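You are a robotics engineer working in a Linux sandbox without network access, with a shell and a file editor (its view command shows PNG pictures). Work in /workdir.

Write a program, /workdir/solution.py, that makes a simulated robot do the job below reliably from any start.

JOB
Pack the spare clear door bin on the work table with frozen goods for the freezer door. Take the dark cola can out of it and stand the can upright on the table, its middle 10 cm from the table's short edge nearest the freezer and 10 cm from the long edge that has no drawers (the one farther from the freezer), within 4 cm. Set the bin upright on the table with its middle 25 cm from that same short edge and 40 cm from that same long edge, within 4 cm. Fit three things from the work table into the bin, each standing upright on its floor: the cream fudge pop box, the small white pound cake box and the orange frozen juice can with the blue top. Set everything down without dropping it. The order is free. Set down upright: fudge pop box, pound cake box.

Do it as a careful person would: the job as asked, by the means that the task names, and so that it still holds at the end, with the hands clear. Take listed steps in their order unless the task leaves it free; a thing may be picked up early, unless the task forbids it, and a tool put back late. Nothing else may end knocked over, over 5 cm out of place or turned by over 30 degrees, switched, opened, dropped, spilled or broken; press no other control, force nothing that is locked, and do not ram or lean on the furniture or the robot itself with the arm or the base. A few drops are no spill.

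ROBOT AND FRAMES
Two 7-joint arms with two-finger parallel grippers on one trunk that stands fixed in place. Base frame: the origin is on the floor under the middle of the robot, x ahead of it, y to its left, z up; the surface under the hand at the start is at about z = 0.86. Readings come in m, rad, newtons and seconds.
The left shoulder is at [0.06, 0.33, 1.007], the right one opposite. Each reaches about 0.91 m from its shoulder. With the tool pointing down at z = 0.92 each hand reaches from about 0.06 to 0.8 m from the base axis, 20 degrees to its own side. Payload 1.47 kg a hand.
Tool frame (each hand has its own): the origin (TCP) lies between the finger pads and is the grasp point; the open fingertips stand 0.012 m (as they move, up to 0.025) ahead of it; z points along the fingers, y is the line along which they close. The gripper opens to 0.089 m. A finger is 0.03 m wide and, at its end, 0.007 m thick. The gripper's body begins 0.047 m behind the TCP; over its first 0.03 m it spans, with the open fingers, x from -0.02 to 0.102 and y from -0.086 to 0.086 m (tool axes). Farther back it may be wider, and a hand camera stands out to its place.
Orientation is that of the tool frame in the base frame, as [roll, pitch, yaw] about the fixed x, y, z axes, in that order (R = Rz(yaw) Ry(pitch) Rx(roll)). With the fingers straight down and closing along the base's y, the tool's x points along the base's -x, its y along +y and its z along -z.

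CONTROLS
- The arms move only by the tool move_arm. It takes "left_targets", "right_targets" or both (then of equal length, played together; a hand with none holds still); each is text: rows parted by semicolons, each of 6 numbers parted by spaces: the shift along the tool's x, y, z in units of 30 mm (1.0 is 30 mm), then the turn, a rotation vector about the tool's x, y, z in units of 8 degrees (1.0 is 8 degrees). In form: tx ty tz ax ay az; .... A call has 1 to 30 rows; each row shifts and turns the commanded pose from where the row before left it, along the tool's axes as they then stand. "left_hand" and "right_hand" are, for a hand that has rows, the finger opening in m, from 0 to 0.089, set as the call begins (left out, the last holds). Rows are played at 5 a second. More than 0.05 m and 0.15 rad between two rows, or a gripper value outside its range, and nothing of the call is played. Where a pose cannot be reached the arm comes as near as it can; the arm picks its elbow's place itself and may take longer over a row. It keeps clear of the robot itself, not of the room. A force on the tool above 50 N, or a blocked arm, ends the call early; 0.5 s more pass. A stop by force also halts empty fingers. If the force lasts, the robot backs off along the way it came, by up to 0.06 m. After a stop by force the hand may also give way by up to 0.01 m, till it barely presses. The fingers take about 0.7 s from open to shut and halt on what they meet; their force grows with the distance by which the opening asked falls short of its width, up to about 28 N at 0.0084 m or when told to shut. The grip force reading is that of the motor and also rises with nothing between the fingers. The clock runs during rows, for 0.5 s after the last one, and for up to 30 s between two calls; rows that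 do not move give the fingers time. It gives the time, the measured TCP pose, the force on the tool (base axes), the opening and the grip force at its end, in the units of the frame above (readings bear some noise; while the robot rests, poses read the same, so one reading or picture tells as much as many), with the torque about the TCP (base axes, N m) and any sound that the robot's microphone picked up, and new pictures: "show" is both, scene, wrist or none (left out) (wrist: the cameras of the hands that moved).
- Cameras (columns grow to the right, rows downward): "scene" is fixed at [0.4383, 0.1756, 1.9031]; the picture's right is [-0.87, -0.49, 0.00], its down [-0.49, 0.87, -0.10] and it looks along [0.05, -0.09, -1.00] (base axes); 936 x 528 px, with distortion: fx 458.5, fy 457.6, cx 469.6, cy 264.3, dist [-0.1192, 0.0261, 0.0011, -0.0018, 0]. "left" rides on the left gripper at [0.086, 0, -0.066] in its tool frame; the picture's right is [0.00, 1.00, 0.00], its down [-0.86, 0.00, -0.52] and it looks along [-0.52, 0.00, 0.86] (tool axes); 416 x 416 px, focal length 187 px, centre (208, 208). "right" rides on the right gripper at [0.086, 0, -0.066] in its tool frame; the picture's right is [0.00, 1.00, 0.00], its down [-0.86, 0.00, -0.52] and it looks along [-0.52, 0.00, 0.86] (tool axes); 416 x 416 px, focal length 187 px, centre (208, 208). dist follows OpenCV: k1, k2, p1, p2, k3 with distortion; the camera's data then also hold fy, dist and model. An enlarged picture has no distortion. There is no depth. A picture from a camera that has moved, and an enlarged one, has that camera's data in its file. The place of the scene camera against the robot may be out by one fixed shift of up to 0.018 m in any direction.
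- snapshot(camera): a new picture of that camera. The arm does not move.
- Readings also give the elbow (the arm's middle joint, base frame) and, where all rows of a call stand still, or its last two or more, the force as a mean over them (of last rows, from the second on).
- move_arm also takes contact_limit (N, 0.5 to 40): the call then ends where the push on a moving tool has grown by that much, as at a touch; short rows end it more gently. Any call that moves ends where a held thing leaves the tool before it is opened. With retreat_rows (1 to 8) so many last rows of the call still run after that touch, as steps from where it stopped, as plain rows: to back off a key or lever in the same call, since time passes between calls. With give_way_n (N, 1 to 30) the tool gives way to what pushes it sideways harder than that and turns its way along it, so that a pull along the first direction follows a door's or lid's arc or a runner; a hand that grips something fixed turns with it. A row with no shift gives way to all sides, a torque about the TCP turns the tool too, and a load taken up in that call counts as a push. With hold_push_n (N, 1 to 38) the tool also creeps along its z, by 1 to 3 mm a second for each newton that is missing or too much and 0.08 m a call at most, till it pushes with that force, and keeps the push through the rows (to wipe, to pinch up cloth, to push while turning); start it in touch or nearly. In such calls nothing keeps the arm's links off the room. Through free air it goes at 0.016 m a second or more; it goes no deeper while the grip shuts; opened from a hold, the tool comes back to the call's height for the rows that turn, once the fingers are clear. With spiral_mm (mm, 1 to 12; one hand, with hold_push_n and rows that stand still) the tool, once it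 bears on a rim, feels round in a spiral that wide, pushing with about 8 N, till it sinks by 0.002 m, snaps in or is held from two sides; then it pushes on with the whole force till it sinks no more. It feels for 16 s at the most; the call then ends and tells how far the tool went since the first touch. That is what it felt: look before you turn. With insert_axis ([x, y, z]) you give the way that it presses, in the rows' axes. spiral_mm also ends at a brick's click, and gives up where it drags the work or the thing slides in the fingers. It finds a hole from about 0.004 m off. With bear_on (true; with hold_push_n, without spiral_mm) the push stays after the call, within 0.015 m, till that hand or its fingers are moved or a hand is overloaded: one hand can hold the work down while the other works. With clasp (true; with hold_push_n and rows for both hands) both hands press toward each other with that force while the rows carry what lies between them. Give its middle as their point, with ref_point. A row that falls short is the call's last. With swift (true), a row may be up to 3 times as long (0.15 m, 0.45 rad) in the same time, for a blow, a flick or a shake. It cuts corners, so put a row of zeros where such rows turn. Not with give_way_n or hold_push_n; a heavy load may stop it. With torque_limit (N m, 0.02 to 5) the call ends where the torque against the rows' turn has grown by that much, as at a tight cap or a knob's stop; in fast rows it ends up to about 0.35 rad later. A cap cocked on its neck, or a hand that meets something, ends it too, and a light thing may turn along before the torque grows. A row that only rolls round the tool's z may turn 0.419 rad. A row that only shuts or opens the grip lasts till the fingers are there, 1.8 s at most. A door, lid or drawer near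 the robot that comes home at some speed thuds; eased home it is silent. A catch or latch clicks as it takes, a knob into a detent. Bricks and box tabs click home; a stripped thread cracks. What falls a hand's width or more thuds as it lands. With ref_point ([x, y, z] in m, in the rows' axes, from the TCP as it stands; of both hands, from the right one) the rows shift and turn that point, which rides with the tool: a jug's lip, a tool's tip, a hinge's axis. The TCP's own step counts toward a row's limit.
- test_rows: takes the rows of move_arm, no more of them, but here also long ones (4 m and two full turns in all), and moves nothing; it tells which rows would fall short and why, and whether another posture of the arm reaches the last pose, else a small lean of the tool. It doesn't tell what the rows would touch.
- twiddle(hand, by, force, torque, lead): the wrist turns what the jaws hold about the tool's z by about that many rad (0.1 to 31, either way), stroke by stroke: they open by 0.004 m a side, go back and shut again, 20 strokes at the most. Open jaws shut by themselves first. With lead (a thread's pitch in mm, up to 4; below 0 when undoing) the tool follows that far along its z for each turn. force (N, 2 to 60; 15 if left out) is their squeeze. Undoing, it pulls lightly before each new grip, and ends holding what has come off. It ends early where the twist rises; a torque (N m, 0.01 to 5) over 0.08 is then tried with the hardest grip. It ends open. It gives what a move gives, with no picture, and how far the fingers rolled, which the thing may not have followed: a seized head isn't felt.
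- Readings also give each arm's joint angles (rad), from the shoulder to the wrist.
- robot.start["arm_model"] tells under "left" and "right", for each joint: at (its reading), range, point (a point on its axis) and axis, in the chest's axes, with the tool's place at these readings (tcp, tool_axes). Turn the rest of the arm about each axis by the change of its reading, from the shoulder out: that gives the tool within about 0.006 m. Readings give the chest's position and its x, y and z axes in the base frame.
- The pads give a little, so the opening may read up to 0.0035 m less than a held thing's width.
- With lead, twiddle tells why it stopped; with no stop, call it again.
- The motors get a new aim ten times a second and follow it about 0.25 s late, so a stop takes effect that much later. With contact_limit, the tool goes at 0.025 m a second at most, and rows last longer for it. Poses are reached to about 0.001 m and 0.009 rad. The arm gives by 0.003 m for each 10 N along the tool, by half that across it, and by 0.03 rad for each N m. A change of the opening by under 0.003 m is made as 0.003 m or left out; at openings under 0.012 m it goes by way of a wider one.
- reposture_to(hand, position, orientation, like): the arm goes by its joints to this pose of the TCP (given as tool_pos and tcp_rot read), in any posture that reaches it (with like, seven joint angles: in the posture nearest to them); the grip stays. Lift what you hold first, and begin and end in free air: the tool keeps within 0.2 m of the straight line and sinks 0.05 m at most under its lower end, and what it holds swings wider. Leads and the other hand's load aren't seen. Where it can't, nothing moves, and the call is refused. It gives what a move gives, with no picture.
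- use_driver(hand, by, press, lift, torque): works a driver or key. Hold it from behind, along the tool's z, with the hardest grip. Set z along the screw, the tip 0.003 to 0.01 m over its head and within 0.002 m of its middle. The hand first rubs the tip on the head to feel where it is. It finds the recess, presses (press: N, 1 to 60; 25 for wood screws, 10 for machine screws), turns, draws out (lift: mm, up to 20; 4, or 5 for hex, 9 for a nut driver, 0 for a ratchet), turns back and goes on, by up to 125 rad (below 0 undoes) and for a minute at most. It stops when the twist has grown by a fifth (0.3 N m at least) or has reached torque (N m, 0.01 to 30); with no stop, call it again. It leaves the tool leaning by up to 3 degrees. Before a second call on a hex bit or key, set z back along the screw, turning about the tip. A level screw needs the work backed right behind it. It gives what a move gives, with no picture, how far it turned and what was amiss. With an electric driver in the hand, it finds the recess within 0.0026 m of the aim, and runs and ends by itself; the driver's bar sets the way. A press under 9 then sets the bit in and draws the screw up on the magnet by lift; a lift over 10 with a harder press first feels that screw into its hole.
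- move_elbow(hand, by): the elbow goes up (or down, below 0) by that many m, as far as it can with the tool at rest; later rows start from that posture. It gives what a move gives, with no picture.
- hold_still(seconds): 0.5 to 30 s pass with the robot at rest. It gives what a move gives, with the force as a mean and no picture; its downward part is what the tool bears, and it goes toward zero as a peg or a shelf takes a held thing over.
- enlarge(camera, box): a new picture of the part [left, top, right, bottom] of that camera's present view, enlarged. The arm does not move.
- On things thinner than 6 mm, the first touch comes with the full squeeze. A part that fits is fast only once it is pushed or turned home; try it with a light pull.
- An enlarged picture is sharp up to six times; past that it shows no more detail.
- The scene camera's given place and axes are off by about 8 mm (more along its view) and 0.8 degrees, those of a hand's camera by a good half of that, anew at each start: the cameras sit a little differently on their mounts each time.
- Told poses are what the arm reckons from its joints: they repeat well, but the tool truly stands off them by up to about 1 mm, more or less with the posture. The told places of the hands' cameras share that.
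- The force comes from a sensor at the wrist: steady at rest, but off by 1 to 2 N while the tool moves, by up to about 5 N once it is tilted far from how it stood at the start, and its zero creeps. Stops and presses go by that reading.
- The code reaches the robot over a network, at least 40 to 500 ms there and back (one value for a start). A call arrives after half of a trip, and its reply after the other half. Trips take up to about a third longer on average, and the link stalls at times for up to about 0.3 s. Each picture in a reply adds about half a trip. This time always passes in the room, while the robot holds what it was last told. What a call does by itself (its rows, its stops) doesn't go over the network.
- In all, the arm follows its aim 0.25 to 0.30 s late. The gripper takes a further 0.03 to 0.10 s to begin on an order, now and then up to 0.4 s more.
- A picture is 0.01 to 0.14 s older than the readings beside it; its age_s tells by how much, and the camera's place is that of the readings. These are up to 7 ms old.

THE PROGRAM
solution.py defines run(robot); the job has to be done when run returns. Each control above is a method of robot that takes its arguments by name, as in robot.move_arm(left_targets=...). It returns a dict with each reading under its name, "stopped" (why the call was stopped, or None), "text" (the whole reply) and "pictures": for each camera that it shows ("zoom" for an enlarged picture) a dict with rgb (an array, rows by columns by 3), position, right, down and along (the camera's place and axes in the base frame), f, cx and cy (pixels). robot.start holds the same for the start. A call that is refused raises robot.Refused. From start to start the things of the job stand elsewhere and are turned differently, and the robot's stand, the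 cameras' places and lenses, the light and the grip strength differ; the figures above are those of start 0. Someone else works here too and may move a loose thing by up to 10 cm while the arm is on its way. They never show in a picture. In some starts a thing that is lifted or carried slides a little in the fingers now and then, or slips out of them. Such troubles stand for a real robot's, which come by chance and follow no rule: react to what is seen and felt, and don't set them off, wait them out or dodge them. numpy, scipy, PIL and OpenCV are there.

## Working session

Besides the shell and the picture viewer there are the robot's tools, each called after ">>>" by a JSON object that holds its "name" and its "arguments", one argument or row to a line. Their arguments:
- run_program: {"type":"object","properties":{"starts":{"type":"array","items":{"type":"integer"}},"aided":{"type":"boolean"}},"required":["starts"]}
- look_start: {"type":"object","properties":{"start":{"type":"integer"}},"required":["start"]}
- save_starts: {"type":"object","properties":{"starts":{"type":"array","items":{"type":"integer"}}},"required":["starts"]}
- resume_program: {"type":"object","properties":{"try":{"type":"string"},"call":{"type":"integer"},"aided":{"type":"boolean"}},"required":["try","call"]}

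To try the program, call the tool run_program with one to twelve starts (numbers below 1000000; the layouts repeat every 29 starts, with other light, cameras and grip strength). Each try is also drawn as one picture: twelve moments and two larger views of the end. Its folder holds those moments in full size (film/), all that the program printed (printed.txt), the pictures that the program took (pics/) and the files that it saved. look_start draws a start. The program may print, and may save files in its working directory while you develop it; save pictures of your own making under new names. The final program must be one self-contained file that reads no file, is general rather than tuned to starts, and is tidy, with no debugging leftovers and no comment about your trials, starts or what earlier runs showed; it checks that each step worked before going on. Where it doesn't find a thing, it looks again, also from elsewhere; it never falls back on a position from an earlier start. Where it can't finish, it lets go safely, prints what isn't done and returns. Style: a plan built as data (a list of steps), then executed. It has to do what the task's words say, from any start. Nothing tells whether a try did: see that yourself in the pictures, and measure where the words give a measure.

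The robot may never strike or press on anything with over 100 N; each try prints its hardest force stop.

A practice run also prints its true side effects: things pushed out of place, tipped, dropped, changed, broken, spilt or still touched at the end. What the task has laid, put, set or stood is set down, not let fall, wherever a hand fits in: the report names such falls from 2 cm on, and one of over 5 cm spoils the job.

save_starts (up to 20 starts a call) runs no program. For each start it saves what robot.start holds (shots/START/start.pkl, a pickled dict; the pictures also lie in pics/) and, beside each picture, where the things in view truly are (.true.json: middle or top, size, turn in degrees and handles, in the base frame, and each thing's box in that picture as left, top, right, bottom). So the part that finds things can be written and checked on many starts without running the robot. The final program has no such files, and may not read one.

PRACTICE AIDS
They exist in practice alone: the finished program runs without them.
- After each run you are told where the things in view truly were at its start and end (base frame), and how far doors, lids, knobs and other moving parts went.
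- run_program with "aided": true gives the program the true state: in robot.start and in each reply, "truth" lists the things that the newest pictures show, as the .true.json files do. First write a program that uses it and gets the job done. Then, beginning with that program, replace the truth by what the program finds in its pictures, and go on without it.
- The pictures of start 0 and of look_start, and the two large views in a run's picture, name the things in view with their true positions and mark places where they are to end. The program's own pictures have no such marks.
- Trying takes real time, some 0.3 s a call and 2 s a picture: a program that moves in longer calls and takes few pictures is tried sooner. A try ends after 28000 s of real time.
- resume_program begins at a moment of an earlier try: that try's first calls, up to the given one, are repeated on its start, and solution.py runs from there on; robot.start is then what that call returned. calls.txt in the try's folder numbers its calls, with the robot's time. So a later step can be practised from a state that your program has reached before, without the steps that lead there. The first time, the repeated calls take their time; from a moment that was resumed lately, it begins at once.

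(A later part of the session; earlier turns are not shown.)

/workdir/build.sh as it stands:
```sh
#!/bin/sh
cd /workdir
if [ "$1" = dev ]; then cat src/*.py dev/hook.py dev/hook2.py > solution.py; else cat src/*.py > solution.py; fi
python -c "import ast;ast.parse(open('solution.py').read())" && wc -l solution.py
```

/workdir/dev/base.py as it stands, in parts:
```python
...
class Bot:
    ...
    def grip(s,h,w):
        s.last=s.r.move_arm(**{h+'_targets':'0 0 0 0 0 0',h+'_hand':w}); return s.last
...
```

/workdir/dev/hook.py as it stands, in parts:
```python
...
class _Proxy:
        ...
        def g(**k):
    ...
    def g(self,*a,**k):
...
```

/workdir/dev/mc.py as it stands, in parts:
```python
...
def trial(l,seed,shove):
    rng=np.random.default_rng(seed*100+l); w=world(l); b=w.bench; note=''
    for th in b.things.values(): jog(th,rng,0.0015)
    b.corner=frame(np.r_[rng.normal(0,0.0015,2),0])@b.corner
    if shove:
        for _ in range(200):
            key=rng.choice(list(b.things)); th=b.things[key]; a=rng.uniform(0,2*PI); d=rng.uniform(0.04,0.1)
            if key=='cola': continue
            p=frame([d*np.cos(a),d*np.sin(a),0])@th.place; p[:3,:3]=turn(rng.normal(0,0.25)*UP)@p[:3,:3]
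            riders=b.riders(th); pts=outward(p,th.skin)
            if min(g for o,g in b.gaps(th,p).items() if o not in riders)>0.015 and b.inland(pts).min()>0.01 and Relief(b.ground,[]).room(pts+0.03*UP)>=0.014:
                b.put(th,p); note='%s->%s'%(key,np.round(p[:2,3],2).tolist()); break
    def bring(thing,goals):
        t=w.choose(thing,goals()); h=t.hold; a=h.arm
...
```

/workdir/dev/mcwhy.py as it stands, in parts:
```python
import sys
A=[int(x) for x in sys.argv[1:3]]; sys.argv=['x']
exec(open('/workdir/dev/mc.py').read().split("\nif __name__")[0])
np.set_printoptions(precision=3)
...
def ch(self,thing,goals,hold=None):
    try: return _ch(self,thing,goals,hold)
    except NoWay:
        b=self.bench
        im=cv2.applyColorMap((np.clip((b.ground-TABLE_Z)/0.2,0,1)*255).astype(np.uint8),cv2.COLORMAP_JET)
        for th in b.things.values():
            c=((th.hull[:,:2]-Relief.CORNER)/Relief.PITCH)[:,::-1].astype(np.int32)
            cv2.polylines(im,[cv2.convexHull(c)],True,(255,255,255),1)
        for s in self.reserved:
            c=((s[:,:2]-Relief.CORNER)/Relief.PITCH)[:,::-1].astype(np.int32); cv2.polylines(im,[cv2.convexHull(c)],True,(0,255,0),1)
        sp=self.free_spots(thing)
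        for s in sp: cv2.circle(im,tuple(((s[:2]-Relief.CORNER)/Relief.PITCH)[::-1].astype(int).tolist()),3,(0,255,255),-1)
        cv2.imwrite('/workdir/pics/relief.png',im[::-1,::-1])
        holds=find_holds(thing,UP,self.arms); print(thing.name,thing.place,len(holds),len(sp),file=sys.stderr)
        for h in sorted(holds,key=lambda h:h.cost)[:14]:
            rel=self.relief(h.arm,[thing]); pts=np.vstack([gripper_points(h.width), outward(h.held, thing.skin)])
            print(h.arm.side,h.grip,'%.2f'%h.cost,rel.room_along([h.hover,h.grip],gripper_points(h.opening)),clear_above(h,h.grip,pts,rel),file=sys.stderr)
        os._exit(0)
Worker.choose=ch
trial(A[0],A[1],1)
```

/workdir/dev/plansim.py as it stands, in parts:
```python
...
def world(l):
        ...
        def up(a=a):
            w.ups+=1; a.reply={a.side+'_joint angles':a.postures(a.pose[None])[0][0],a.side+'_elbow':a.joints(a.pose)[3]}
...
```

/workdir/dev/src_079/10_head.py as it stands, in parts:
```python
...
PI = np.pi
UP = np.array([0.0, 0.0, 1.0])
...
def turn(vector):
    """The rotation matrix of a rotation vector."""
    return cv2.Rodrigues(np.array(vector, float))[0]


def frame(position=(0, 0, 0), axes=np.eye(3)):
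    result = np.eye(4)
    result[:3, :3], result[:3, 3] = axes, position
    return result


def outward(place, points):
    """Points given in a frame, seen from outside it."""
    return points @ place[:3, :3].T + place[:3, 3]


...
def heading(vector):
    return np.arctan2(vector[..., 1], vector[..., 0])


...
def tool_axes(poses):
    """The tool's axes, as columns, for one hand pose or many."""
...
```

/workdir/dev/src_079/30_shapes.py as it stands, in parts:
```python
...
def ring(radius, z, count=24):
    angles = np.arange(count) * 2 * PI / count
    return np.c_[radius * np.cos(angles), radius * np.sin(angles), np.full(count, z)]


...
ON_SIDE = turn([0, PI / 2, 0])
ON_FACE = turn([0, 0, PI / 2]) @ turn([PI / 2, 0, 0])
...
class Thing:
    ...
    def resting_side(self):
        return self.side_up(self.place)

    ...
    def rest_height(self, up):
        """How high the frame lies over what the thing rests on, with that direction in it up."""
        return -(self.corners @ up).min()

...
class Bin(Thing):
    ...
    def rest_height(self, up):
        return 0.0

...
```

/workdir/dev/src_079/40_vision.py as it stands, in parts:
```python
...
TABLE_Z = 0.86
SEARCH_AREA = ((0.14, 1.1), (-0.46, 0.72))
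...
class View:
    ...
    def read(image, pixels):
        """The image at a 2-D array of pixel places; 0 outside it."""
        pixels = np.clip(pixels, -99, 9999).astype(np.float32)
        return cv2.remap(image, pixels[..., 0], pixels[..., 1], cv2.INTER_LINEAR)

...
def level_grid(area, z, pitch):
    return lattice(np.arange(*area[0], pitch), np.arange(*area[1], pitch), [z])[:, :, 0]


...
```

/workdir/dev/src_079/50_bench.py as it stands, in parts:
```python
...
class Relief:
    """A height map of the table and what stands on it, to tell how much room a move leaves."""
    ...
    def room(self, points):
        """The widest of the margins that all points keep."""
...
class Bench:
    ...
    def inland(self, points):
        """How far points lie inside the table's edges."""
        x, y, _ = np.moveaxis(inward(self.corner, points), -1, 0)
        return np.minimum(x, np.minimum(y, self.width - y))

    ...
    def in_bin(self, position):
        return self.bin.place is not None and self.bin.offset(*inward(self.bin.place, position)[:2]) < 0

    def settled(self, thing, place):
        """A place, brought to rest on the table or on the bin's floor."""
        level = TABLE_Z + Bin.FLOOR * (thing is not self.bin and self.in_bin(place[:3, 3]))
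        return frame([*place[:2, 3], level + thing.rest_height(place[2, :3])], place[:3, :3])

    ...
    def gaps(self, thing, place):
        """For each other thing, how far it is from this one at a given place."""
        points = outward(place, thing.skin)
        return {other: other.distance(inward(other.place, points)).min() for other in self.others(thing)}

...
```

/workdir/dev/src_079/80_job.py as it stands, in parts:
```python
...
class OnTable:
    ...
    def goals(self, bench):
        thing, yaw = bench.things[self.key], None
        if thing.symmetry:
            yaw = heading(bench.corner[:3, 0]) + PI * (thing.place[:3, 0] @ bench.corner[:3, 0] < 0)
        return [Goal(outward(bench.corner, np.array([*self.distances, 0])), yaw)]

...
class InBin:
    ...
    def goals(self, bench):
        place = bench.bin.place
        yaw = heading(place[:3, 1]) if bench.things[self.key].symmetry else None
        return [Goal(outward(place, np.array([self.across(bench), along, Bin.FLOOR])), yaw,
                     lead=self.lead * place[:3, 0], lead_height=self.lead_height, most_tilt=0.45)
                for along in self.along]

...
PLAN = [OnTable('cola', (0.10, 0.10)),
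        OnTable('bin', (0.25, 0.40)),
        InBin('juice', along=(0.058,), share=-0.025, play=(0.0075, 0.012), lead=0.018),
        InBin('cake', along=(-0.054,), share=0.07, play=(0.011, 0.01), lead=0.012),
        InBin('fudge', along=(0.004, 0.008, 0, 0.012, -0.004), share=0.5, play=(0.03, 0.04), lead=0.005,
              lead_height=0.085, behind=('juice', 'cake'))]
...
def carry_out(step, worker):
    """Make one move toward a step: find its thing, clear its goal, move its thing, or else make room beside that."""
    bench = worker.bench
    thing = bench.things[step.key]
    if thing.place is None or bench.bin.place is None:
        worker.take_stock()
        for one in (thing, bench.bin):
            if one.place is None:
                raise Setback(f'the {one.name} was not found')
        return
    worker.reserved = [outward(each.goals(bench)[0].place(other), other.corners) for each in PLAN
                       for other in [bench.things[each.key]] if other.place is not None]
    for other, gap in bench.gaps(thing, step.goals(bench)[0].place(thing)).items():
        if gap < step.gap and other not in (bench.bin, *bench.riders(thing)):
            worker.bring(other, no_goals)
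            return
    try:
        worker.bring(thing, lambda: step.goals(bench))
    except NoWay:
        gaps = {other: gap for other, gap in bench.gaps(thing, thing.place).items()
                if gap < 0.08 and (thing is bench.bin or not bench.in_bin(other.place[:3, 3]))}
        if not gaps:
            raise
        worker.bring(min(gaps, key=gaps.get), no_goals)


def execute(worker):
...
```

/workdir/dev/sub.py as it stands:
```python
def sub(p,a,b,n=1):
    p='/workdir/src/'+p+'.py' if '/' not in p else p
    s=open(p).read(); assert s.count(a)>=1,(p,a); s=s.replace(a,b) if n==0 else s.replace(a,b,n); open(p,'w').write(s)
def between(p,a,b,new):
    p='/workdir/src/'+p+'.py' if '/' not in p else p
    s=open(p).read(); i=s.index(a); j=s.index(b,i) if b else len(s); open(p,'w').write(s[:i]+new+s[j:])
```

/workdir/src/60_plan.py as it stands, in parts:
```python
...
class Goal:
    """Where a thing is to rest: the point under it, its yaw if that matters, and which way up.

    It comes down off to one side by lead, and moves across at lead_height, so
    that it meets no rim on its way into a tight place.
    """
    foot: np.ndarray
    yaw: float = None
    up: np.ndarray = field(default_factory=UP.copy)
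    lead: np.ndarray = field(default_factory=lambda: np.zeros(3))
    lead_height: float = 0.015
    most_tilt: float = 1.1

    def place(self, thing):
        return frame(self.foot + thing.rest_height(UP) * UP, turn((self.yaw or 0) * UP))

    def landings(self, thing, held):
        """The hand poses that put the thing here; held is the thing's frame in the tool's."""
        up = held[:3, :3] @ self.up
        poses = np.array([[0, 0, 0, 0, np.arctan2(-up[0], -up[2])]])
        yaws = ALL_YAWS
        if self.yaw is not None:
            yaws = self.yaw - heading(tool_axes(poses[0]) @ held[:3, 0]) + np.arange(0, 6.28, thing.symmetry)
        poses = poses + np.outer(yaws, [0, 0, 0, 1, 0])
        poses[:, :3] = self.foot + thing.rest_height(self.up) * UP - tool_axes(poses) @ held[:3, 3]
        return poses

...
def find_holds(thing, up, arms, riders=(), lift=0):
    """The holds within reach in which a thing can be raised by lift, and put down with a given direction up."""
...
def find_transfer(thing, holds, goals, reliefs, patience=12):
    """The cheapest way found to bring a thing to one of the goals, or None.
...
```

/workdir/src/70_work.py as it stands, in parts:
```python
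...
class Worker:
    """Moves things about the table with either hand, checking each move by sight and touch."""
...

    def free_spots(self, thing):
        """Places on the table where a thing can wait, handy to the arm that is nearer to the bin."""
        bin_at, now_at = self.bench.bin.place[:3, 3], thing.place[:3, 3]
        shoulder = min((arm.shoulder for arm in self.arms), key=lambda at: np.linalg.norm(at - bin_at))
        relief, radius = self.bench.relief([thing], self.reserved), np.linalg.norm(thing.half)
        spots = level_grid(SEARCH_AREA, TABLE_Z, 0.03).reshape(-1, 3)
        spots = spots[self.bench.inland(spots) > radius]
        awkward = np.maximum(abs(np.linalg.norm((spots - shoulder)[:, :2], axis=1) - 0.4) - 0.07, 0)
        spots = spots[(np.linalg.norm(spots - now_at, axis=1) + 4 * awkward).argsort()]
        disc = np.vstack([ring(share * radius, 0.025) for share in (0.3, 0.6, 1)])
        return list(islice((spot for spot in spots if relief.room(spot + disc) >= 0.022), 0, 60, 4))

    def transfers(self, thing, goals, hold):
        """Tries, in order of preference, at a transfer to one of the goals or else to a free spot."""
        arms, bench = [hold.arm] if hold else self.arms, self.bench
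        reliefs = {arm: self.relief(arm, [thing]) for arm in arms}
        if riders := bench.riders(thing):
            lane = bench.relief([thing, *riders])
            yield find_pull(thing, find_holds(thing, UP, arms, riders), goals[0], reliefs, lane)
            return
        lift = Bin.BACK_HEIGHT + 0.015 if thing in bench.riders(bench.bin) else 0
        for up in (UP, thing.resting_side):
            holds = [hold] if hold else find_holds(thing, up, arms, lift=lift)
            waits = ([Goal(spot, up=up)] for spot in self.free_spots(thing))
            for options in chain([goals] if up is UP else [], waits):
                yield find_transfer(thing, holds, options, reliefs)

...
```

```bash
cd /workdir && cat > /tmp/e2.py <<'EOF'
exec(open('/workdir/dev/sub.py').read())
between('70_work','    def free_spots(','    def transfers(','''    def free_spots(self, thing, up):
        """Goals on the table where a thing can wait, handy to the arm that is nearer to the bin.

        Those with room for it at any yaw come first.
        """
        bin_at, now_at = self.bench.bin.place[:3, 3], thing.place[:3, 3]
        shoulder = min((arm.shoulder for arm in self.arms), key=lambda at: np.linalg.norm(at - bin_at))
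        relief, radius = self.bench.relief([thing], self.reserved), np.linalg.norm(thing.half)
        spots = level_grid(SEARCH_AREA, TABLE_Z, 0.03).reshape(-1, 3)
        awkward = np.maximum(abs(np.linalg.norm((spots - shoulder)[:, :2], axis=1) - 0.4) - 0.07, 0)
        spots = spots[(np.linalg.norm(spots - now_at, axis=1) + 4 * awkward).argsort()]
        outlines = {None: np.vstack([ring(share * radius, 0.025) for share in (0.3, 0.6, 1)])}
        for yaw in (0, PI / 2) if thing.symmetry and up is UP else ():
            outlines[yaw] = outward(Goal(0.025 * UP, yaw).place(thing), thing.skin)
        for yaw, outline in outlines.items():
            free = (spot for spot in spots
                    if self.bench.inland(spot + outline).min() > 0.01 and relief.room(spot + outline) >= 0.022)
            yield from (Goal(spot, yaw, up) for spot in islice(free, 0, 60, 4))

''')
sub('70_work','''            waits = ([Goal(spot, up=up)] for spot in self.free_spots(thing))
''','''            waits = ([goal] for goal in self.free_spots(thing, up))
''')
EOF
python /tmp/e2.py
python - <<'EOF'
s=open('/workdir/dev/mc.py').read()
s=s.replace("    if shove:\n","""    if shove==2:
        c=b.corner[:3,3]; rel=Relief(b.ground,[])
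        for th in b.things.values(): th.place=None
        R={'bin':((.30,.48),(.30,.48)),'juice':((.04,.48),(.45,.77)),'fudge':((.08,.56),(.03,.26)),'cake':((.12,.65),(.5,.77))}
        for key,(rx,ry) in R.items():
            th=b.things[key]
            for _ in range(500):
                ax=turn((rng.normal(0,0.05) if key=='bin' else rng.uniform(0,2*PI))*UP)
                ly=key in('juice','cake') and rng.random()<0.12
                if ly: ax=ax@ON_SIDE
                p=frame([c[0]+rng.uniform(*rx),c[1]+rng.uniform(*ry),TABLE_Z+th.rest_height(ax[2])],ax); pts=outward(p,th.skin)
                if min(b.gaps(th,p).values(),default=1)>0.02 and b.inland(p[:3,3])>0.025 and rel.room(pts+0.03*UP)>=0.014 and not b.in_bin(p[:3,3]): break
            th.place=p; note+='%s(%.2f,%.2f,%.0f%s) '%(key[:3],*p[:2,3],np.degrees(heading(p[:3,2 if ly else 0])),'L'*ly)
            if key=='bin': b.things['cola'].place=b.settled(b.things['cola'],frame(p[:3,3]))
    if shove==1:
""").replace("[:230]","[:110]")
open('/workdir/dev/mc.py','w').write(s)
s=open('/workdir/dev/mcwhy.py').read()
s=s.replace("sys.argv[1:3]","sys.argv[1:4]").replace("trial(A[0],A[1],1)","trial(*A)").replace("sp=self.free_spots(thing)","sp=[g.foot for g in self.free_spots(thing,UP)]")
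open('/workdir/dev/mcwhy.py','w').write(s)
EOF
python dev/mc.py 1 '[1]' 8
(timeout 540 python dev/mc.py 2 'range(1,5)' > /tmp/a.txt 2>&1 &); timeout 540 python dev/mc.py 2 'range(5,9)' > /tmp/b.txt 2>&1; sleep 3; wc -l /tmp/a.txt /tmp/b.txt; cat /tmp/a.txt /tmp/b.txt | grep -E "LEFT|Setback|NOWAY|Error|PULL"
```

```text
8 1 fudge->[0.52, -0.06] Lcola(-0.4,-0.3) Lpop* Ldoor Ljuic Lcake*(-0.8,-0.8) Lcake Lpop   10s
   9 /tmp/a.txt
  40 /tmp/b.txt
  49 total
3 1 bin(0.67,0.12,-1) jui(0.31,0.17,75) fud(0.29,-0.13,8) cak(0.57,0.37,119)  Lcola(0.2,0.2) Ldoor Ljuic Lcake Lcola* Lcola Lcola* Lcola Lcola* Lcola Lcola* Lcola Lcola* Lcola Lcola* Lcola Lcola* Lcola Lcola* Lcola Lcola* Lcola Lcola* Lcola Lcola* LEFT  354s
6 1 bin(0.51,0.05,-0) jui(0.28,0.15,151L) fud(0.41,-0.14,-35) cak(0.40,0.44,-114)  Rcola Ldoor Ljuic* Ljuic* Ljuic* Ljuic* Ljuic* Ljuic* Ljuic* Ljuic* Ljuic* Ljuic* Ljuic* Ljuic* Ljuic* Ljuic* Ljuic* Ljuic* Ljuic* Ljuic* Ljuic* Ljuic* Ljuic* Ljuic* Ljuic* LEFT  46s
19 5 bin(0.65,0.09,2) jui(0.49,0.32,-75L) fud(0.73,-0.22,129) cak(0.36,0.40,112)  Lcola Ldoor Ljuic*(-0.5,1.1) Ljuic Lcake LEFT Setback: no way was found to move the fudge pop box; Setback: no way was found to move the fudge pop box; Setb 26s
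```

```bash
cd /workdir && cat > dev/mctr.py <<'EOF'
import sys
A=[int(x) for x in sys.argv[1:4]]; sys.argv=['x']
exec(open('/workdir/dev/mc.py').read().split("\nif __name__")[0])
np.set_printoptions(precision=2)
_ch=Worker.choose
def ch(self,thing,goals,hold=None):
    t0=time.time(); t=_ch(self,thing,goals,hold)
    if not hold: print(thing.name,thing.place[:3,3],thing.place[:3,2],t.hold.arm.side,t.hold.grip,t.landing,t.goal.up,'%.1fs'%(time.time()-t0),file=sys.stderr)
    return t
Worker.choose=ch
MOST_MOVES=9
trial(*A)
EOF
python dev/mctr.py 6 1 2; python dev/mcwhy.py 19 5 2; sed -n 100,162p src/30_shapes.py
```

```text
6 1 bin(0.51,0.05,-0) jui(0.28,0.15,151L) fud(0.41,-0.14,-35) cak(0.40,0.44,-114)  Rcola Ldoor Ljuic* Ljuic* Ljuic* Ljuic* Ljuic* Ljuic* Ljuic* LEFT  17s
    near_misses = (0,)  # shifts along y by which its model may settle on the wrong edges
    sure_force = None  # the grip force that holds a soft thing; None if it bears a full squeeze
    symmetry = None  # the turn about z after which it looks the same; None if it is round

    @property
    def half(self):
        return np.array(self.size) / 2

    @property
    def hull(self):
        return outward(self.place, self.corners)

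    @property
    def top(self):
        return self.hull[:, 2].max()

    @property
    def upright(self):
        return self.place[2, 2] > 0.97

    @property
    def resting_side(self):
        return self.side_up(self.place)

    def side_up(self, place):
        """The direction in its frame that will point up when it has settled from a given place."""
        up = place[2, :3]
        if self.symmetry is None and abs(up[2]) < 0.7:
            return unit(up * [1, 1, 0])
        return np.sign(up) * (abs(up) == abs(up).max())

    def rest_height(self, up):
        """How high the frame lies over what the thing rests on, with that direction in it up."""
        return -(self.corners @ up).min()

    def distance(self, points):
        """Signed distance to the surface, for points in the thing's frame."""
        return box_distance(points, self.half)

    def twins(self):
        """The turns that leave its shape as it is."""
        return [turn(angle * UP) for angle in np.arange(0, 2 * PI - 0.01, self.symmetry or PI / 90)]

    def move_to(self, place):
        """Take a new place: of those that look alike, the one that is turned least."""
        if self.place is not None:
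            twins = [place @ frame(axes=twin) for twin in self.twins()]
            place = max(twins, key=lambda twin: (twin * self.place)[:3, :3].sum())
        self.place = place

    def bites(self, width, firmness):
        """The openings to ask, one after the other, of fingers that meet it at a given width."""
        return [max(width + 0.005, 0.013), 0.0]

    def pinched(self, tool, opening):
        """Its shape between the fingers."""
        return self

    def solids(self):
        """Convex parts that together fill the thing where it now is."""
        return [self.hull]

    def grips(self, up):cola can [0.51 0.05 0.92] [0. 0. 1.] right [0.51 0.05 0.95 3.53 0.  ] [ 0.3  -0.2   0.95  3.53  0.  ] [0. 0. 1.] 1.1s
door bin [0.51 0.05 0.86] [0. 0. 1.] left [0.44 0.05 0.94 1.56 0.  ] [0.38 0.1  0.94 1.57 0.  ] [0. 0. 1.] 0.2s
frozen juice can [0.28 0.15 0.89] [-0.87  0.49  0.  ] left [0.28 0.15 0.91 2.63 0.  ] [ 0.5   0.35  0.91  2.75 -0.  ] [-1.  0.  0.] 3.0s
frozen juice can [0.5  0.35 0.89] [-0.92  0.4  -0.  ] left [0.5  0.35 0.9  2.74 0.  ] [ 0.5   0.35  0.9   2.75 -0.  ] [-1. -0. -0.] 1.3s
frozen juice can [0.5  0.35 0.89] [-0.92  0.39  0.  ] left [0.5  0.35 0.9  2.74 0.  ] [ 0.5   0.35  0.9   2.75 -0.  ] [-1.  0.  0.] 1.3s
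frozen juice can [0.5  0.35 0.89] [-0.92  0.38  0.  ] left [0.5  0.35 0.9  2.75 0.  ] [ 0.5   0.35  0.9   2.75 -0.  ] [-1.    0.01  0.  ] 1.2s
frozen juice can [0.5  0.35 0.89] [-0.92  0.4   0.  ] left [0.5  0.35 0.9  2.73 0.  ] [ 0.5   0.35  0.9   2.75 -0.  ] [-1.    0.02  0.  ] 1.3s
frozen juice can [0.5  0.35 0.89] [-0.93  0.38  0.  ] left [0.5  0.35 0.9  2.75 0.  ] [ 0.5   0.35  0.9   2.75 -0.  ] [-1.    0.02  0.  ] 1.2s
frozen juice can [0.5  0.35 0.89] [-0.91  0.41  0.  ] left [0.5  0.35 0.9  2.72 0.  ] [0.5  0.35 0.9  2.75 0.  ] [-1.    0.02  0.  ] 1.5s
fudge pop box [[-0.624 -0.782  0.     0.732]
 [ 0.782 -0.624  0.    -0.223]
 [ 0.     0.     1.     0.922]
 [ 0.     0.     0.     1.   ]] 21 41
right [ 0.732 -0.223  0.957  2.244 -0.2  ] 1.98 0.0 (array([ 0.732, -0.223,  0.957,  2.244, -0.2  ]), np.float64(0.0))
right [ 0.732 -0.223  0.957  5.386  0.2  ] 2.04 0.0 (array([ 0.732, -0.223,  0.957,  5.386,  0.2  ]), np.float64(0.0))
right [ 0.732 -0.223  0.966  2.244 -0.35 ] 2.10 0.0 (array([ 0.732, -0.223,  0.966,  2.244, -0.35 ]), np.float64(0.0))
right [ 0.732 -0.223  0.966  5.386  0.35 ] 2.17 0.0 (array([ 0.732, -0.223,  0.966,  5.386,  0.35 ]), np.float64(0.0))
right [ 0.732 -0.223  0.966  2.244 -0.2  ] 2.18 0.0 (array([ 0.732, -0.223,  0.966,  2.244, -0.2  ]), np.float64(0.0))
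right [ 0.732 -0.223  0.966  2.244 -0.5  ] 2.21 0.0 (array([ 0.732, -0.223,  0.966,  2.244, -0.5  ]), np.float64(0.0))
right [ 0.732 -0.223  0.966  5.386  0.2  ] 2.25 0.0 (array([ 0.732, -0.223,  0.966,  5.386,  0.2  ]), np.float64(0.0))
right [ 0.732 -0.223  0.975  2.244 -0.35 ] 2.31 0.0 (array([ 0.732, -0.223,  0.975,  2.244, -0.35 ]), np.float64(0.0))
right [ 0.732 -0.223  0.975  5.386  0.35 ] 2.38 0.0 (array([ 0.732, -0.223,  0.975,  5.386,  0.35 ]), np.float64(0.0))
right [ 0.732 -0.223  0.975  2.244 -0.2  ] 2.39 0.0 (array([ 0.732, -0.223,  0.975,  2.244, -0.2  ]), np.float64(0.0))
right [ 0.732 -0.223  0.975  2.244 -0.5  ] 2.42 0.0 (array([ 0.732, -0.223,  0.975,  2.244, -0.5  ]), np.float64(0.0))
right [ 0.732 -0.223  0.975  5.386  0.2  ] 2.45 0.0 (array([ 0.732, -0.223,  0.975,  5.386,  0.2  ]), np.float64(0.0))
right [ 0.732 -0.223  0.983  2.244 -0.35 ] 2.50 0.0 (array([ 0.732, -0.223,  0.983,  2.244, -0.35 ]), np.float64(0.0))
right [ 0.732 -0.223  0.975  2.244 -0.65 ] 2.52 0.0 (array([ 0.732, -0.223,  1.145,  2.244, -0.65 ]), np.float64(0.002))
```

View /workdir/pics/relief.png

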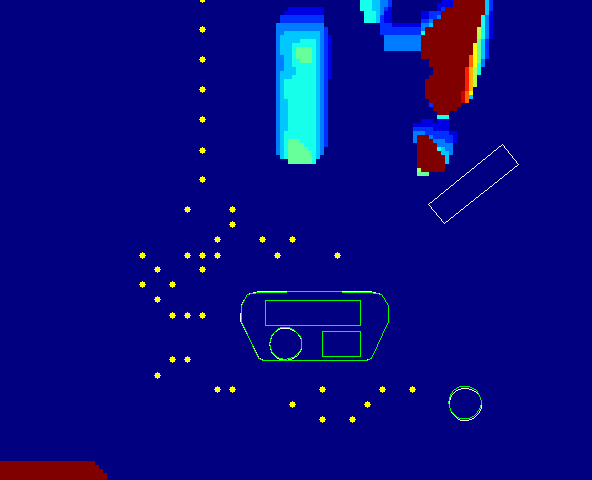

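```bash
cd /workdir && cat > /tmp/p.py <<'EOF'
import sys; sys.argv=['x']
exec(open('/workdir/dev/mc.py').read().split("\nif __name__")[0])
w=world(6); b=w.bench
b.bin.place=PLAN[1].goals(b)[0].place(b.bin); b.things['cola'].place=PLAN[0].goals(b)[0].place(b.things['cola'])
b.ground[b.ground<1.5]=TABLE_Z
P={k:t.place for k,t in b.things.items()}
for key,ax in (('juice',ON_SIDE),('cake',ON_SIDE),('cake',ON_FACE),('fudge',ON_SIDE)):
    th=b.things[key]
    for k in ('juice','cake','fudge'): b.things[k].place=None
    for spot in ((0.5,0.37),(0.38,0.38),(0.62,0.38)):
        row=''
        for a in range(0,360,30):
            axes=turn(np.radians(a)*UP)@turn(-heading(ax[:,2])*UP)@ax
            th.place=frame([*spot,TABLE_Z+th.rest_height(axes[2])],axes)
            reliefs={arm:w.relief(arm,[th]) for arm in w.arms}
            holds=find_holds(th,UP,w.arms); t=None
            for g in islice(w.free_spots(th,UP),15):
                if t:=find_transfer(th,holds,[g],reliefs): break
            row+=' %d:%s'%(a,'%s%.1f'%(t.hold.arm.side[0],t.hold.grip[4]) if t else '----')
        print(key,spot,row,flush=True)
EOF
timeout 570 python /tmp/p.py
```

```text
juice (0.5, 0.37)  0:l0.5 30:l0.5 60:l0.5 90:l0.5 120:l0.5 150:l-0.8 180:---- 210:l-0.8 240:l-0.7 270:l-0.7 300:l0.5 330:l0.5
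juice (0.38, 0.38)  0:l0.5 30:l0.5 60:l0.5 90:l0.5 120:l0.5 150:l0.5 180:---- 210:---- 240:l-0.7 270:l-0.7 300:l-0.7 330:l0.5
juice (0.62, 0.38)  0:---- 30:---- 60:l0.5 90:l0.5 120:l0.5 150:l-0.8 180:---- 210:l0.5 240:l0.5 270:l0.5 300:l0.5 330:----
cake (0.5, 0.37)  0:l0.5 30:l0.5 60:l0.5 90:l0.5 120:l-0.5 150:l-0.5 180:l-0.5 210:l-0.5 240:l-0.5 270:l-0.5 300:l0.5 330:l0.5
cake (0.38, 0.38)  0:l0.8 30:l0.5 60:l0.5 90:l-0.5 120:l-0.5 150:l-0.5 180:---- 210:---- 240:l-0.5 270:l-0.5 300:l-0.5 330:l0.5
cake (0.62, 0.38)  0:---- 30:---- 60:l0.5 90:l-0.5 120:l-0.5 150:l-0.5 180:---- 210:l-0.5 240:l-0.5 270:l-0.5 300:l0.5 330:----
cake (0.5, 0.37)  0:l0.7 30:l0.7 60:l0.7 90:l0.5 120:l-0.7 150:l-0.7 180:---- 210:l-0.5 240:l-0.7 270:l-0.5 300:l0.7 330:l0.7
cake (0.38, 0.38)  0:l0.7 30:l0.7 60:l0.5 90:l0.5 120:l-0.5 150:l-0.5 180:---- 210:---- 240:l-0.7 270:l-0.7 300:l-0.7 330:l0.7
cake (0.62, 0.38)  0:---- 30:---- 60:l0.5 90:l-0.7 120:l-0.7 150:l-0.7 180:---- 210:l-0.5 240:l-0.7 270:l-0.7 300:l0.7 330:----
fudge (0.5, 0.37)  0:---- 30:---- 60:l0.7 90:l0.7 120:l-0.7 150:l-0.7 180:l-0.7 210:l-0.7 240:l-0.8 270:l-0.8 300:l-0.8 330:l0.5
fudge (0.38, 0.38)  0:l0.8 30:l0.8 60:l0.7 90:l0.5 120:---- 150:l-0.5 180:l-0.5 210:l-0.5 240:l-0.7 270:l-0.9 300:l-0.8 330:l0.9
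fudge (0.62, 0.38)  0:---- 30:---- 60:---- 90:l0.7 120:l-0.7 150:l-0.8 180:l-0.5 210:l-0.7 240:l-0.7 270:l-0.7 300:---- 330:----
```

```bash
cd /workdir && cat > /tmp/e3.py <<'EOF'
exec(open('/workdir/dev/sub.py').read())
sub('70_work','''        Those with room for it at any yaw come first.
''','''        Those with room for it at any yaw come first.  If it stays lying, it is
        laid across the arm's line, from where it is easiest to stand up.
''')
sub('70_work','''            yield from (Goal(spot, yaw, up) for spot in islice(free, 0, 60, 4))
''','''            for spot in islice(free, 0, 60, 4):
                yield Goal(spot, yaw if up is UP else heading(spot - shoulder) + PI / 2, up)
''')
sub('70_work','''        for up in (UP, thing.resting_side):
''','''        for up in (UP,) if thing.resting_side[2] > 0.9 else (UP, thing.resting_side):
''')
sub('60_plan','''            yaws = self.yaw - heading(tool_axes(poses[0]) @ held[:3, 0]) + np.arange(0, 6.28, thing.symmetry)
''','''            axis, period = (0, thing.symmetry) if self.up[2] > 0.9 else (2, PI)
            yaws = self.yaw - heading(tool_axes(poses[0]) @ held[:3, axis]) + np.arange(0, 6.28, period)
''')
sub('60_plan','''    It comes down off to one side by lead, and moves across at lead_height, so
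    that it meets no rim on its way into a tight place.''','''    The yaw is that of its x axis, or of its top if it lies.  It comes down off
    to one side by lead, and moves across at lead_height, so that it meets no
    rim on its way into a tight place.''')
sub('80_job','''        worker.bring(min(gaps, key=gaps.get), no_goals)
''','''        worker.bring(min(gaps, key=gaps.get), no_goals)
        worker.bring(thing, lambda: step.goals(bench))
''')
sub('80_job','''    """Make one move toward a step: find its thing, clear its goal, move its thing, or else make room beside that."""''',
'''    """Make one move toward a step: find its thing, clear its goal, or move its thing, if need be after a neighbour."""''')
EOF
python /tmp/e3.py; ./build.sh
python dev/mc.py 2 '[1]' 6 3
(nohup python dev/mc.py 2 'range(1,5)' > /tmp/a.txt 2>&1 &); (nohup python dev/mc.py 2 'range(5,9)' > /tmp/b.txt 2>&1 &) ; sleep 450;  wc -l /tmp/a.txt /tmp/b.txt; cat /tmp/a.txt /tmp/b.txt | grep -E "LEFT|Setback|NOWAY|Error|PULL"
```

```text
1848 solution.py
6 1 bin(0.51,0.05,-0) jui(0.28,0.15,151L) fud(0.41,-0.14,-35) cak(0.40,0.44,-114)  Rcola Ldoor Ljuic* Ljuic* Ljuic* Ljuic* Ljuic* Ljuic* Ljuic* Ljuic* Ljuic* Ljuic* Ljuic* Ljuic* Ljuic* Ljuic* Ljuic* Ljuic* Ljuic* Ljuic* Ljuic* Ljuic* Ljuic* Ljuic* Ljuic* LEFT  50s
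3 1 bin(0.67,0.12,-1) jui(0.31,0.17,75) fud(0.29,-0.13,8) cak(0.57,0.37,119)  Lcola(0.2,0.2) Ldoor Ljuic Lcake Lcola* Lpop Lcola   31s
   38 /tmp/a.txt
   45 /tmp/b.txt
   83 total
6 1 bin(0.51,0.05,-0) jui(0.28,0.15,151L) fud(0.41,-0.14,-35) cak(0.40,0.44,-114)  Rcola Ldoor Ljuic* Ljuic* Ljuic* Ljuic* Ljuic* Ljuic* Ljuic* Ljuic* Ljuic* Ljuic* Ljuic* Ljuic* Ljuic* Ljuic* Ljuic* Ljuic* Ljuic* Ljuic* Ljuic* Ljuic* Ljuic* Ljuic* Ljuic* LEFT  53s
24 1 bin(0.56,0.01,3) jui(0.47,0.24,-20) fud(0.81,-0.09,67) cak(0.83,0.46,161)  Rcola Ljuic* Ldoor Ljuic Lcake*(-0.5,-0.5) Lcake LEFT Setback: no way was found to move the fudge pop box; Setback: no way was found to move the fudge pop box; Setb 10s
28 1 bin(0.61,0.00,3) jui(0.53,0.47,-3) fud(0.36,-0.14,106) cak(0.84,0.44,-85L)  Lpop* Rcola Ldoor Ljuic LEFT Setback: no way was found to move the pound cake box; Setback: no way was found to move the pound cake box; Se 9s
5 2 bin(0.67,0.20,6) jui(0.50,0.29,65) fud(0.51,-0.22,-20) cak(0.77,0.49,118L)  Lcola Ljuic* Ldoor Ljuic LEFT Setback: no way was found to move the pound cake box; Setback: no way was found to move the pound cake box; Se 8s
19 5 bin(0.65,0.09,2) jui(0.49,0.32,-75L) fud(0.73,-0.22,129) cak(0.36,0.40,112)  Lcola Ldoor Ljuic*(-0.5,1.1) Ljuic Lcake LEFT Setback: no way was found to move the fudge pop box; Setback: no way was found to move the fudge pop box; Setb 19s
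```

```bash
cd /workdir && python dev/mctr.py 6 1 2
```

```text
6 1 bin(0.51,0.05,-0) jui(0.28,0.15,151L) fud(0.41,-0.14,-35) cak(0.40,0.44,-114)  Rcola Ldoor Ljuic* Ljuic* Ljuic* Ljuic* Ljuic* Ljuic* Ljuic* LEFT  25scola can [0.51 0.05 0.92] [0. 0. 1.] right [0.51 0.05 0.95 3.53 0.  ] [ 0.3  -0.2   0.95  3.53  0.  ] [0. 0. 1.] 1.8s
door bin [0.51 0.05 0.86] [0. 0. 1.] left [0.44 0.05 0.94 1.56 0.  ] [0.38 0.1  0.94 1.57 0.  ] [0. 0. 1.] 0.2s
frozen juice can [0.28 0.15 0.89] [-0.87  0.49  0.  ] left [0.28 0.15 0.91 2.63 0.  ] [ 0.5   0.35  0.91  1.62 -0.  ] [-1.  0.  0.] 3.0s
frozen juice can [0.5  0.35 0.89] [-0.05  1.   -0.  ] left [0.5  0.35 0.9  1.62 0.  ] [ 0.5   0.35  0.9   1.62 -0.  ] [-1. -0. -0.] 2.2s
frozen juice can [0.5  0.35 0.89] [-0.05  1.    0.  ] left [0.5  0.35 0.9  1.62 0.  ] [0.5  0.35 0.9  1.62 0.  ] [-1.  0.  0.] 2.2s
frozen juice can [0.5  0.35 0.89] [-0.05  1.    0.  ] left [0.5  0.35 0.9  1.62 0.  ] [ 0.5   0.35  0.9   1.62 -0.  ] [-1.    0.01  0.  ] 2.1s
frozen juice can [0.5  0.35 0.89] [-0.05  1.    0.  ] left [0.5  0.35 0.9  1.62 0.  ] [0.5  0.35 0.9  1.62 0.  ] [-1.    0.02  0.  ] 2.2s
frozen juice can [0.5  0.35 0.89] [-0.05  1.    0.  ] left [0.5  0.35 0.9  1.62 0.  ] [ 0.5   0.35  0.9   1.62 -0.  ] [-1.    0.02  0.  ] 2.1s
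frozen juice can [0.5  0.35 0.89] [-0.05  1.    0.  ] left [0.5  0.35 0.9  1.62 0.  ] [0.5  0.35 0.9  1.62 0.  ] [-1.    0.02  0.  ] 2.4s
```

```bash
cd /workdir && cat > /tmp/e4.py <<'EOF'
exec(open('/workdir/dev/sub.py').read())
sub('70_work','''        Those with room for it at any yaw come first.  If it stays lying, it is
        laid across the arm's line, from where it is easiest to stand up.
''','''        Those with room for it at any yaw come first.  If it stays lying, it is laid
        across the arm's line and with room for a leaning hand, so that it can be stood up.
''')
sub('70_work','''        relief, radius = self.bench.relief([thing], self.reserved), np.linalg.norm(thing.half)
''','''        relief, radius = self.bench.relief([thing], self.reserved), np.linalg.norm(thing.half) + 0.04 * (up is not UP)
''')
sub('70_work','''            waits = ([goal] for goal in self.free_spots(thing, up))
''','''            waits = ([goal] for goal in self.free_spots(thing, up) if hold or goal.alters(thing))
''')
sub('60_plan','''    def landings(self, thing, held):''','''    def alters(self, thing):
        """Whether it would get the thing elsewhere or another side up."""
        return np.linalg.norm((self.foot - thing.place[:3, 3])[:2]) > 0.04 or self.up @ thing.resting_side < 0.9

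    def landings(self, thing, held):''')
EOF
python /tmp/e4.py; ./build.sh; python dev/mctr.py 6 1 2; sleep 400; wc -l /tmp/a.txt /tmp/b.txt; cat /tmp/a.txt /tmp/b.txt | grep -E "LEFT|Setback|NOWAY|Error|PULL" | cut -c1-230
```

```text
1852 solution.py
6 1 bin(0.51,0.05,-0) jui(0.28,0.15,151L) fud(0.41,-0.14,-35) cak(0.40,0.44,-114)  Rcola Ldoor Ljuic* Ljuic*(0.5,-1.1) Ljuic Lcake Lpop   14s
   88 /tmp/a.txt
   93 /tmp/b.txt
  181 total
6 1 bin(0.51,0.05,-0) jui(0.28,0.15,151L) fud(0.41,-0.14,-35) cak(0.40,0.44,-114)  Rcola Ldoor Ljuic* Ljuic* Ljuic* Ljuic* Ljuic* Ljuic* Ljuic* Ljuic* Ljuic* Ljuic* Ljuic* Ljuic* Ljuic* Ljuic* Ljuic* Ljuic* Ljuic* Ljuic* Ljuic* Lj
24 1 bin(0.56,0.01,3) jui(0.47,0.24,-20) fud(0.81,-0.09,67) cak(0.83,0.46,161)  Rcola Ljuic* Ldoor Ljuic Lcake*(-0.5,-0.5) Lcake LEFT Setback: no way was found to move the fudge pop box; Setback: no way was found to move the fudge
28 1 bin(0.61,0.00,3) jui(0.53,0.47,-3) fud(0.36,-0.14,106) cak(0.84,0.44,-85L)  Lpop* Rcola Ldoor Ljuic LEFT Setback: no way was found to move the pound cake box; Setback: no way was found to move the pound cake box; Se 9s
5 2 bin(0.67,0.20,6) jui(0.50,0.29,65) fud(0.51,-0.22,-20) cak(0.77,0.49,118L)  Lcola Ljuic* Ldoor Ljuic LEFT Setback: no way was found to move the pound cake box; Setback: no way was found to move the pound cake box; Se 8s
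23 2 bin(0.62,0.01,1) jui(0.34,0.45,70L) fud(0.34,-0.17,178) cak(0.84,0.27,-80L)  Lpop* Rcola(-0.2,-0.2) Ldoor Ljuic*(0.5,-1.1) Ljuic LEFT Setback: no way was found to move the pound cake box; Setback: no way was found to move the
2 3 bin(0.72,0.13,0) jui(0.46,0.22,164) fud(0.52,-0.05,16) cak(0.85,0.39,91L)  Lcola(-0.3,-0.3) Ljuic* Rpop* Ldoor Ljuic LEFT Setback: no way was found to move the pound cake box; Setback: no way was found to move the pound cake b
26 3 bin(0.73,0.13,0) jui(0.39,0.21,-124) fud(0.74,-0.19,-83) cak(0.62,0.46,62L)  Lcola(-0.3,-0.3) Ldoor Ljuic Lcake* Lcake*(0.5,-1.1) Lcake LEFT Setback: no way was found to move the fudge pop box; Setback: no way was found to mo
19 5 bin(0.65,0.09,2) jui(0.49,0.32,-75L) fud(0.73,-0.22,129) cak(0.36,0.40,112)  Lcola Ldoor Ljuic*(-0.5,1.1) Ljuic Lcake LEFT Setback: no way was found to move the fudge pop box; Setback: no way was found to move the fudge pop bcola can [0.51 0.05 0.92] [0. 0. 1.] right [0.51 0.05 0.95 3.53 0.  ] [ 0.3  -0.2   0.95  3.53  0.  ] [0. 0. 1.] 1.7s
door bin [0.51 0.05 0.86] [0. 0. 1.] left [0.44 0.05 0.94 1.56 0.  ] [0.38 0.1  0.94 1.57 0.  ] [0. 0. 1.] 0.3s
frozen juice can [0.28 0.15 0.89] [-0.87  0.49  0.  ] left [0.28 0.15 0.91 2.63 0.  ] [ 0.59  0.35  0.91  1.61 -0.  ] [-1.  0.  0.] 3.1s
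frozen juice can [0.59 0.35 0.89] [-0.04  1.   -0.  ] left [0.59 0.36 0.91 4.75 0.5 ] [ 0.54  0.34  0.93  5.11 -1.07] [0. 0. 1.] 0.6s
frozen juice can [0.53 0.35 0.92] [0. 0. 1.] left [0.53 0.35 0.94 3.14 0.  ] [ 0.41  0.16  0.95  3.14 -0.  ] [0. 0. 1.] 1.6s
pound cake box [0.4  0.44 0.92] [0. 0. 1.] left [0.4  0.44 0.96 2.72 0.  ] [0.41 0.05 0.96 3.14 0.  ] [0. 0. 1.] 0.6s
fudge pop box [ 0.41 -0.14  0.92] [0. 0. 1.] left [ 0.41 -0.14  0.96  2.53  0.  ] [0.48 0.11 0.96 1.57 0.  ] [0. 0. 1.] 0.6s
```

```bash
cd /workdir && python dev/mcwhy.py 26 3 2 2>&1 | head -12; cp pics/relief.png pics/r1.png; python dev/mcwhy.py 24 1 2 2>&1 | head -12; python -c "
import cv2,numpy as np
cv2.imwrite('/workdir/pics/r2.png',np.hstack([cv2.imread('/workdir/pics/r1.png'),cv2.imread('/workdir/pics/relief.png')]))"; cat /tmp/a.txt /tmp/b.txt | awk '{n=gsub(/\*/,"*"); if(n>=3) print}' | cut -c1-250
```

```text
fudge pop box [[ 0.128  0.992  0.     0.74 ]
 [-0.992  0.128  0.    -0.192]
 [ 0.     0.     1.     0.922]
 [ 0.     0.     0.     1.   ]] 0 43
fudge pop box [[ 0.4   -0.916  0.     0.811]
 [ 0.916  0.4    0.    -0.091]
 [ 0.     0.     1.     0.922]
 [ 0.     0.     0.     1.   ]] 1 43
right [ 0.811 -0.091  0.983  4.301 -0.8  ] 2.99 0.0 (array([ 0.811, -0.091,  0.983,  4.301, -0.8  ]), np.float64(0.0))
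6 1 bin(0.51,0.05,-0) jui(0.28,0.15,151L) fud(0.41,-0.14,-35) cak(0.40,0.44,-114)  Rcola Ldoor Ljuic* Ljuic* Ljuic* Ljuic* Ljuic* Ljuic* Ljuic* Ljuic* Ljuic* Ljuic* Ljuic* Ljuic* Ljuic* Ljuic* Ljuic* Ljuic* Ljuic* Ljuic* Ljuic* Ljuic* Ljuic* Ljuic* L
8 1 bin(0.71,0.01,-3) jui(0.69,0.27,-144L) fud(0.48,-0.09,-169) cak(0.45,0.26,127)  Rcola(-0.3,-0.4) Lpop*(-0.8,-0.8) Lcake* Ldoor Ljuic*(-0.7,0.9) Ljuic Lcake Lpop*(-0.6,-0.6) Lpop   15s
14 1 bin(0.67,0.07,-2) jui(0.43,0.19,180) fud(0.41,-0.15,79) cak(0.74,0.47,4L)  Rcola(-0.3,-0.3) Ljuic* Ldoor Ljuic Lcake*(-0.2,-0.2) Lcake*(-0.5,1.1) Lcake Rpop   12s
25 2 bin(0.71,0.17,7) jui(0.53,0.35,-126L) fud(0.52,-0.10,27) cak(0.56,0.23,-116)  Lcola(-0.3,-0.3) Rpop* Lcake* Ldoor Ljuic*(-0.7,0.9) Ljuic Lcake Rpop   11s
6 3 bin(0.52,0.04,4) jui(0.67,0.37,69L) fud(0.34,-0.09,56) cak(0.50,0.46,67)  Rpop*(-0.5,-0.5) Rcola Ldoor Ljuic* Ljuic* Ljuic* Ljuic* Ljuic*(0.5,-1.1) Ljuic Lcake Rpop*(-0.5,-0.5) Rpop(-0.3,-0.4)   15s
7 3 bin(0.65,0.03,4) jui(0.55,0.36,-105L) fud(0.46,-0.05,46) cak(0.83,0.46,-119)  Rcola(-0.3,-0.3) Rpop* Ldoor Ljuic*(-0.6,0.9) Ljuic Lcake*(-0.7,-0.7) Lcake Lpop   13s
4 4 bin(0.57,0.08,1) jui(0.41,0.25,123) fud(0.75,-0.10,121) cak(0.84,0.42,14)  Rcola(-0.2,-0.2) Ljuic* Ldoor Ljuic Lcake*(-0.5,-0.5) Lcake Lpop*(-0.7,-0.7) Lpop   8s
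25 5 bin(0.59,0.12,-0) jui(0.40,0.40,84L) fud(0.51,-0.27,4) cak(0.77,0.22,-79L)  Lcola Ldoor Ljuic*(0.5,-1.1) Ljuic Lcake*(-0.5,-0.5) Lcake*(-0.5,1.1) Lcake Rpop(-0.2,-0.2)   13s
24 6 bin(0.63,0.11,-0) jui(0.73,0.40,133) fud(0.42,-0.05,90) cak(0.46,0.25,-143)  Lcola Rpop*(-0.7,-0.7) Lcake* Ldoor Ljuic(-0.2,-0.2) Lcake Rpop*(-0.7,-0.7) Rpop(-0.2,-0.2)   15s
26 6 bin(0.57,0.16,3) jui(0.72,0.26,-27L) fud(0.37,-0.18,17) cak(0.84,0.33,179)  Lpop* Lcola Ldoor Ljuic* Ljuic*(0.5,-1.1) Ljuic Lcake*(-0.5,-0.5) Lcake Lpop   12s
27 6 bin(0.53,0.13,0) jui(0.44,0.35,-44L) fud(0.48,-0.11,124) cak(0.59,0.42,-91L)  Rcola(-0.2,-0.2) Rpop* Ldoor Ljuic*(0.5,-1.1) Ljuic Lcake*(-0.5,1.1) Lcake Rpop   12s
5 7 bin(0.63,0.04,-1) jui(0.56,0.38,-163L) fud(0.65,-0.20,135) cak(0.84,0.40,174)  Lcola Ldoor Ljuic* Ljuic*(-0.6,0.9) Ljuic Lcake*(-0.5,-0.5) Lcake Lpop(-0.5,-0.5)   11s
14 7 bin(0.68,0.16,-0) jui(0.44,0.36,1) fud(0.44,-0.09,-47) cak(0.33,0.25,-3L)  Lcola Rpop* Ldoor Ljuic Lcake* Lcake*(-0.5,1.1) Lcake Rpop   14s
27 7 bin(0.53,0.04,4) jui(0.42,0.45,-76) fud(0.36,-0.19,-157) cak(0.66,0.39,8L)  Lpop*(-0.7,-0.6) Rcola Ldoor Ljuic Lcake* Lcake*(-0.5,1.1) Lcake Lpop*(-0.5,-0.5) Lpop   12s
```

View /workdir/pics/r2.png

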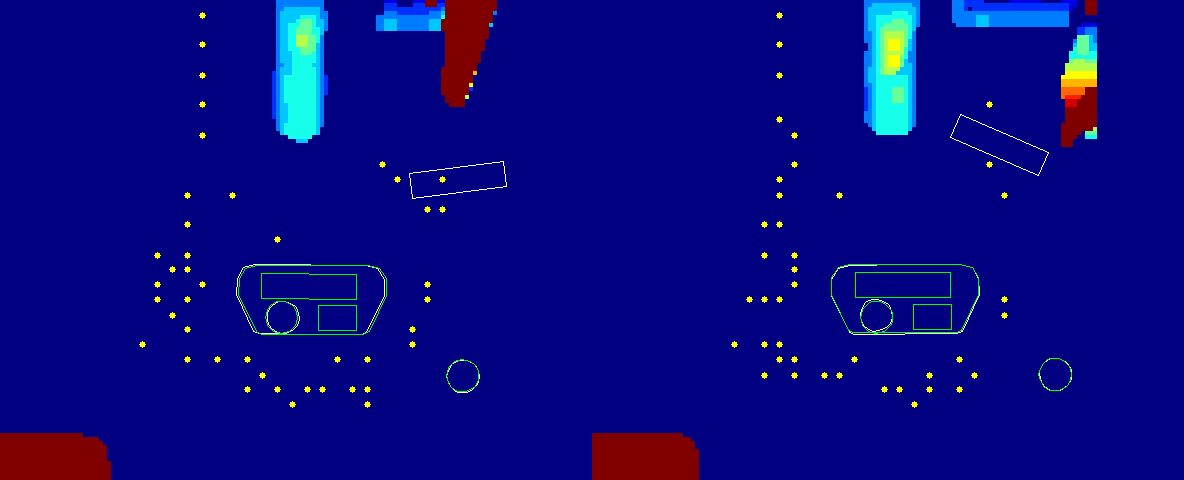

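```bash
cd /workdir && pkill -f mc.py; (nohup python dev/mc.py 1 'range(10,14)' > /tmp/a.txt 2>&1 &); (nohup python dev/mc.py 2 'range(10,14)' > /tmp/b.txt 2>&1 &) ; sleep 570;  wc -l /tmp/a.txt /tmp/b.txt; cat /tmp/a.txt /tmp/b.txt | grep -E "LEFT|Setback|NOWAY|Error|PULL" | cut -c1-230
```

```text
   70 /tmp/a.txt
   58 /tmp/b.txt
  128 total
16 10 bin(0.58,0.17,4) jui(0.35,0.17,-81L) fud(0.41,-0.22,-159) cak(0.69,0.42,32)  Rpop* Lcola Ldoor LEFT Setback: no way was found to move the frozen juice can; Setback: no way was found to move the frozen juice can 28s
27 10 bin(0.67,0.17,-8) jui(0.26,0.27,61) fud(0.28,-0.15,18) cak(0.82,0.28,-78L)  Rpop* Lcola Ldoor Ljuic LEFT Setback: no way was found to move the pound cake box; Setback: no way was found to move the pound cake box; Se 10s
20 11 bin(0.54,0.08,-1) jui(0.44,0.46,0) fud(0.70,-0.10,-97) cak(0.67,0.31,159)  Lcola Ldoor Ljuic Lcake LEFT Setback: no way was found to move the fudge pop box; Setback: no way was found to move the fudge pop box; Setb 16s
```

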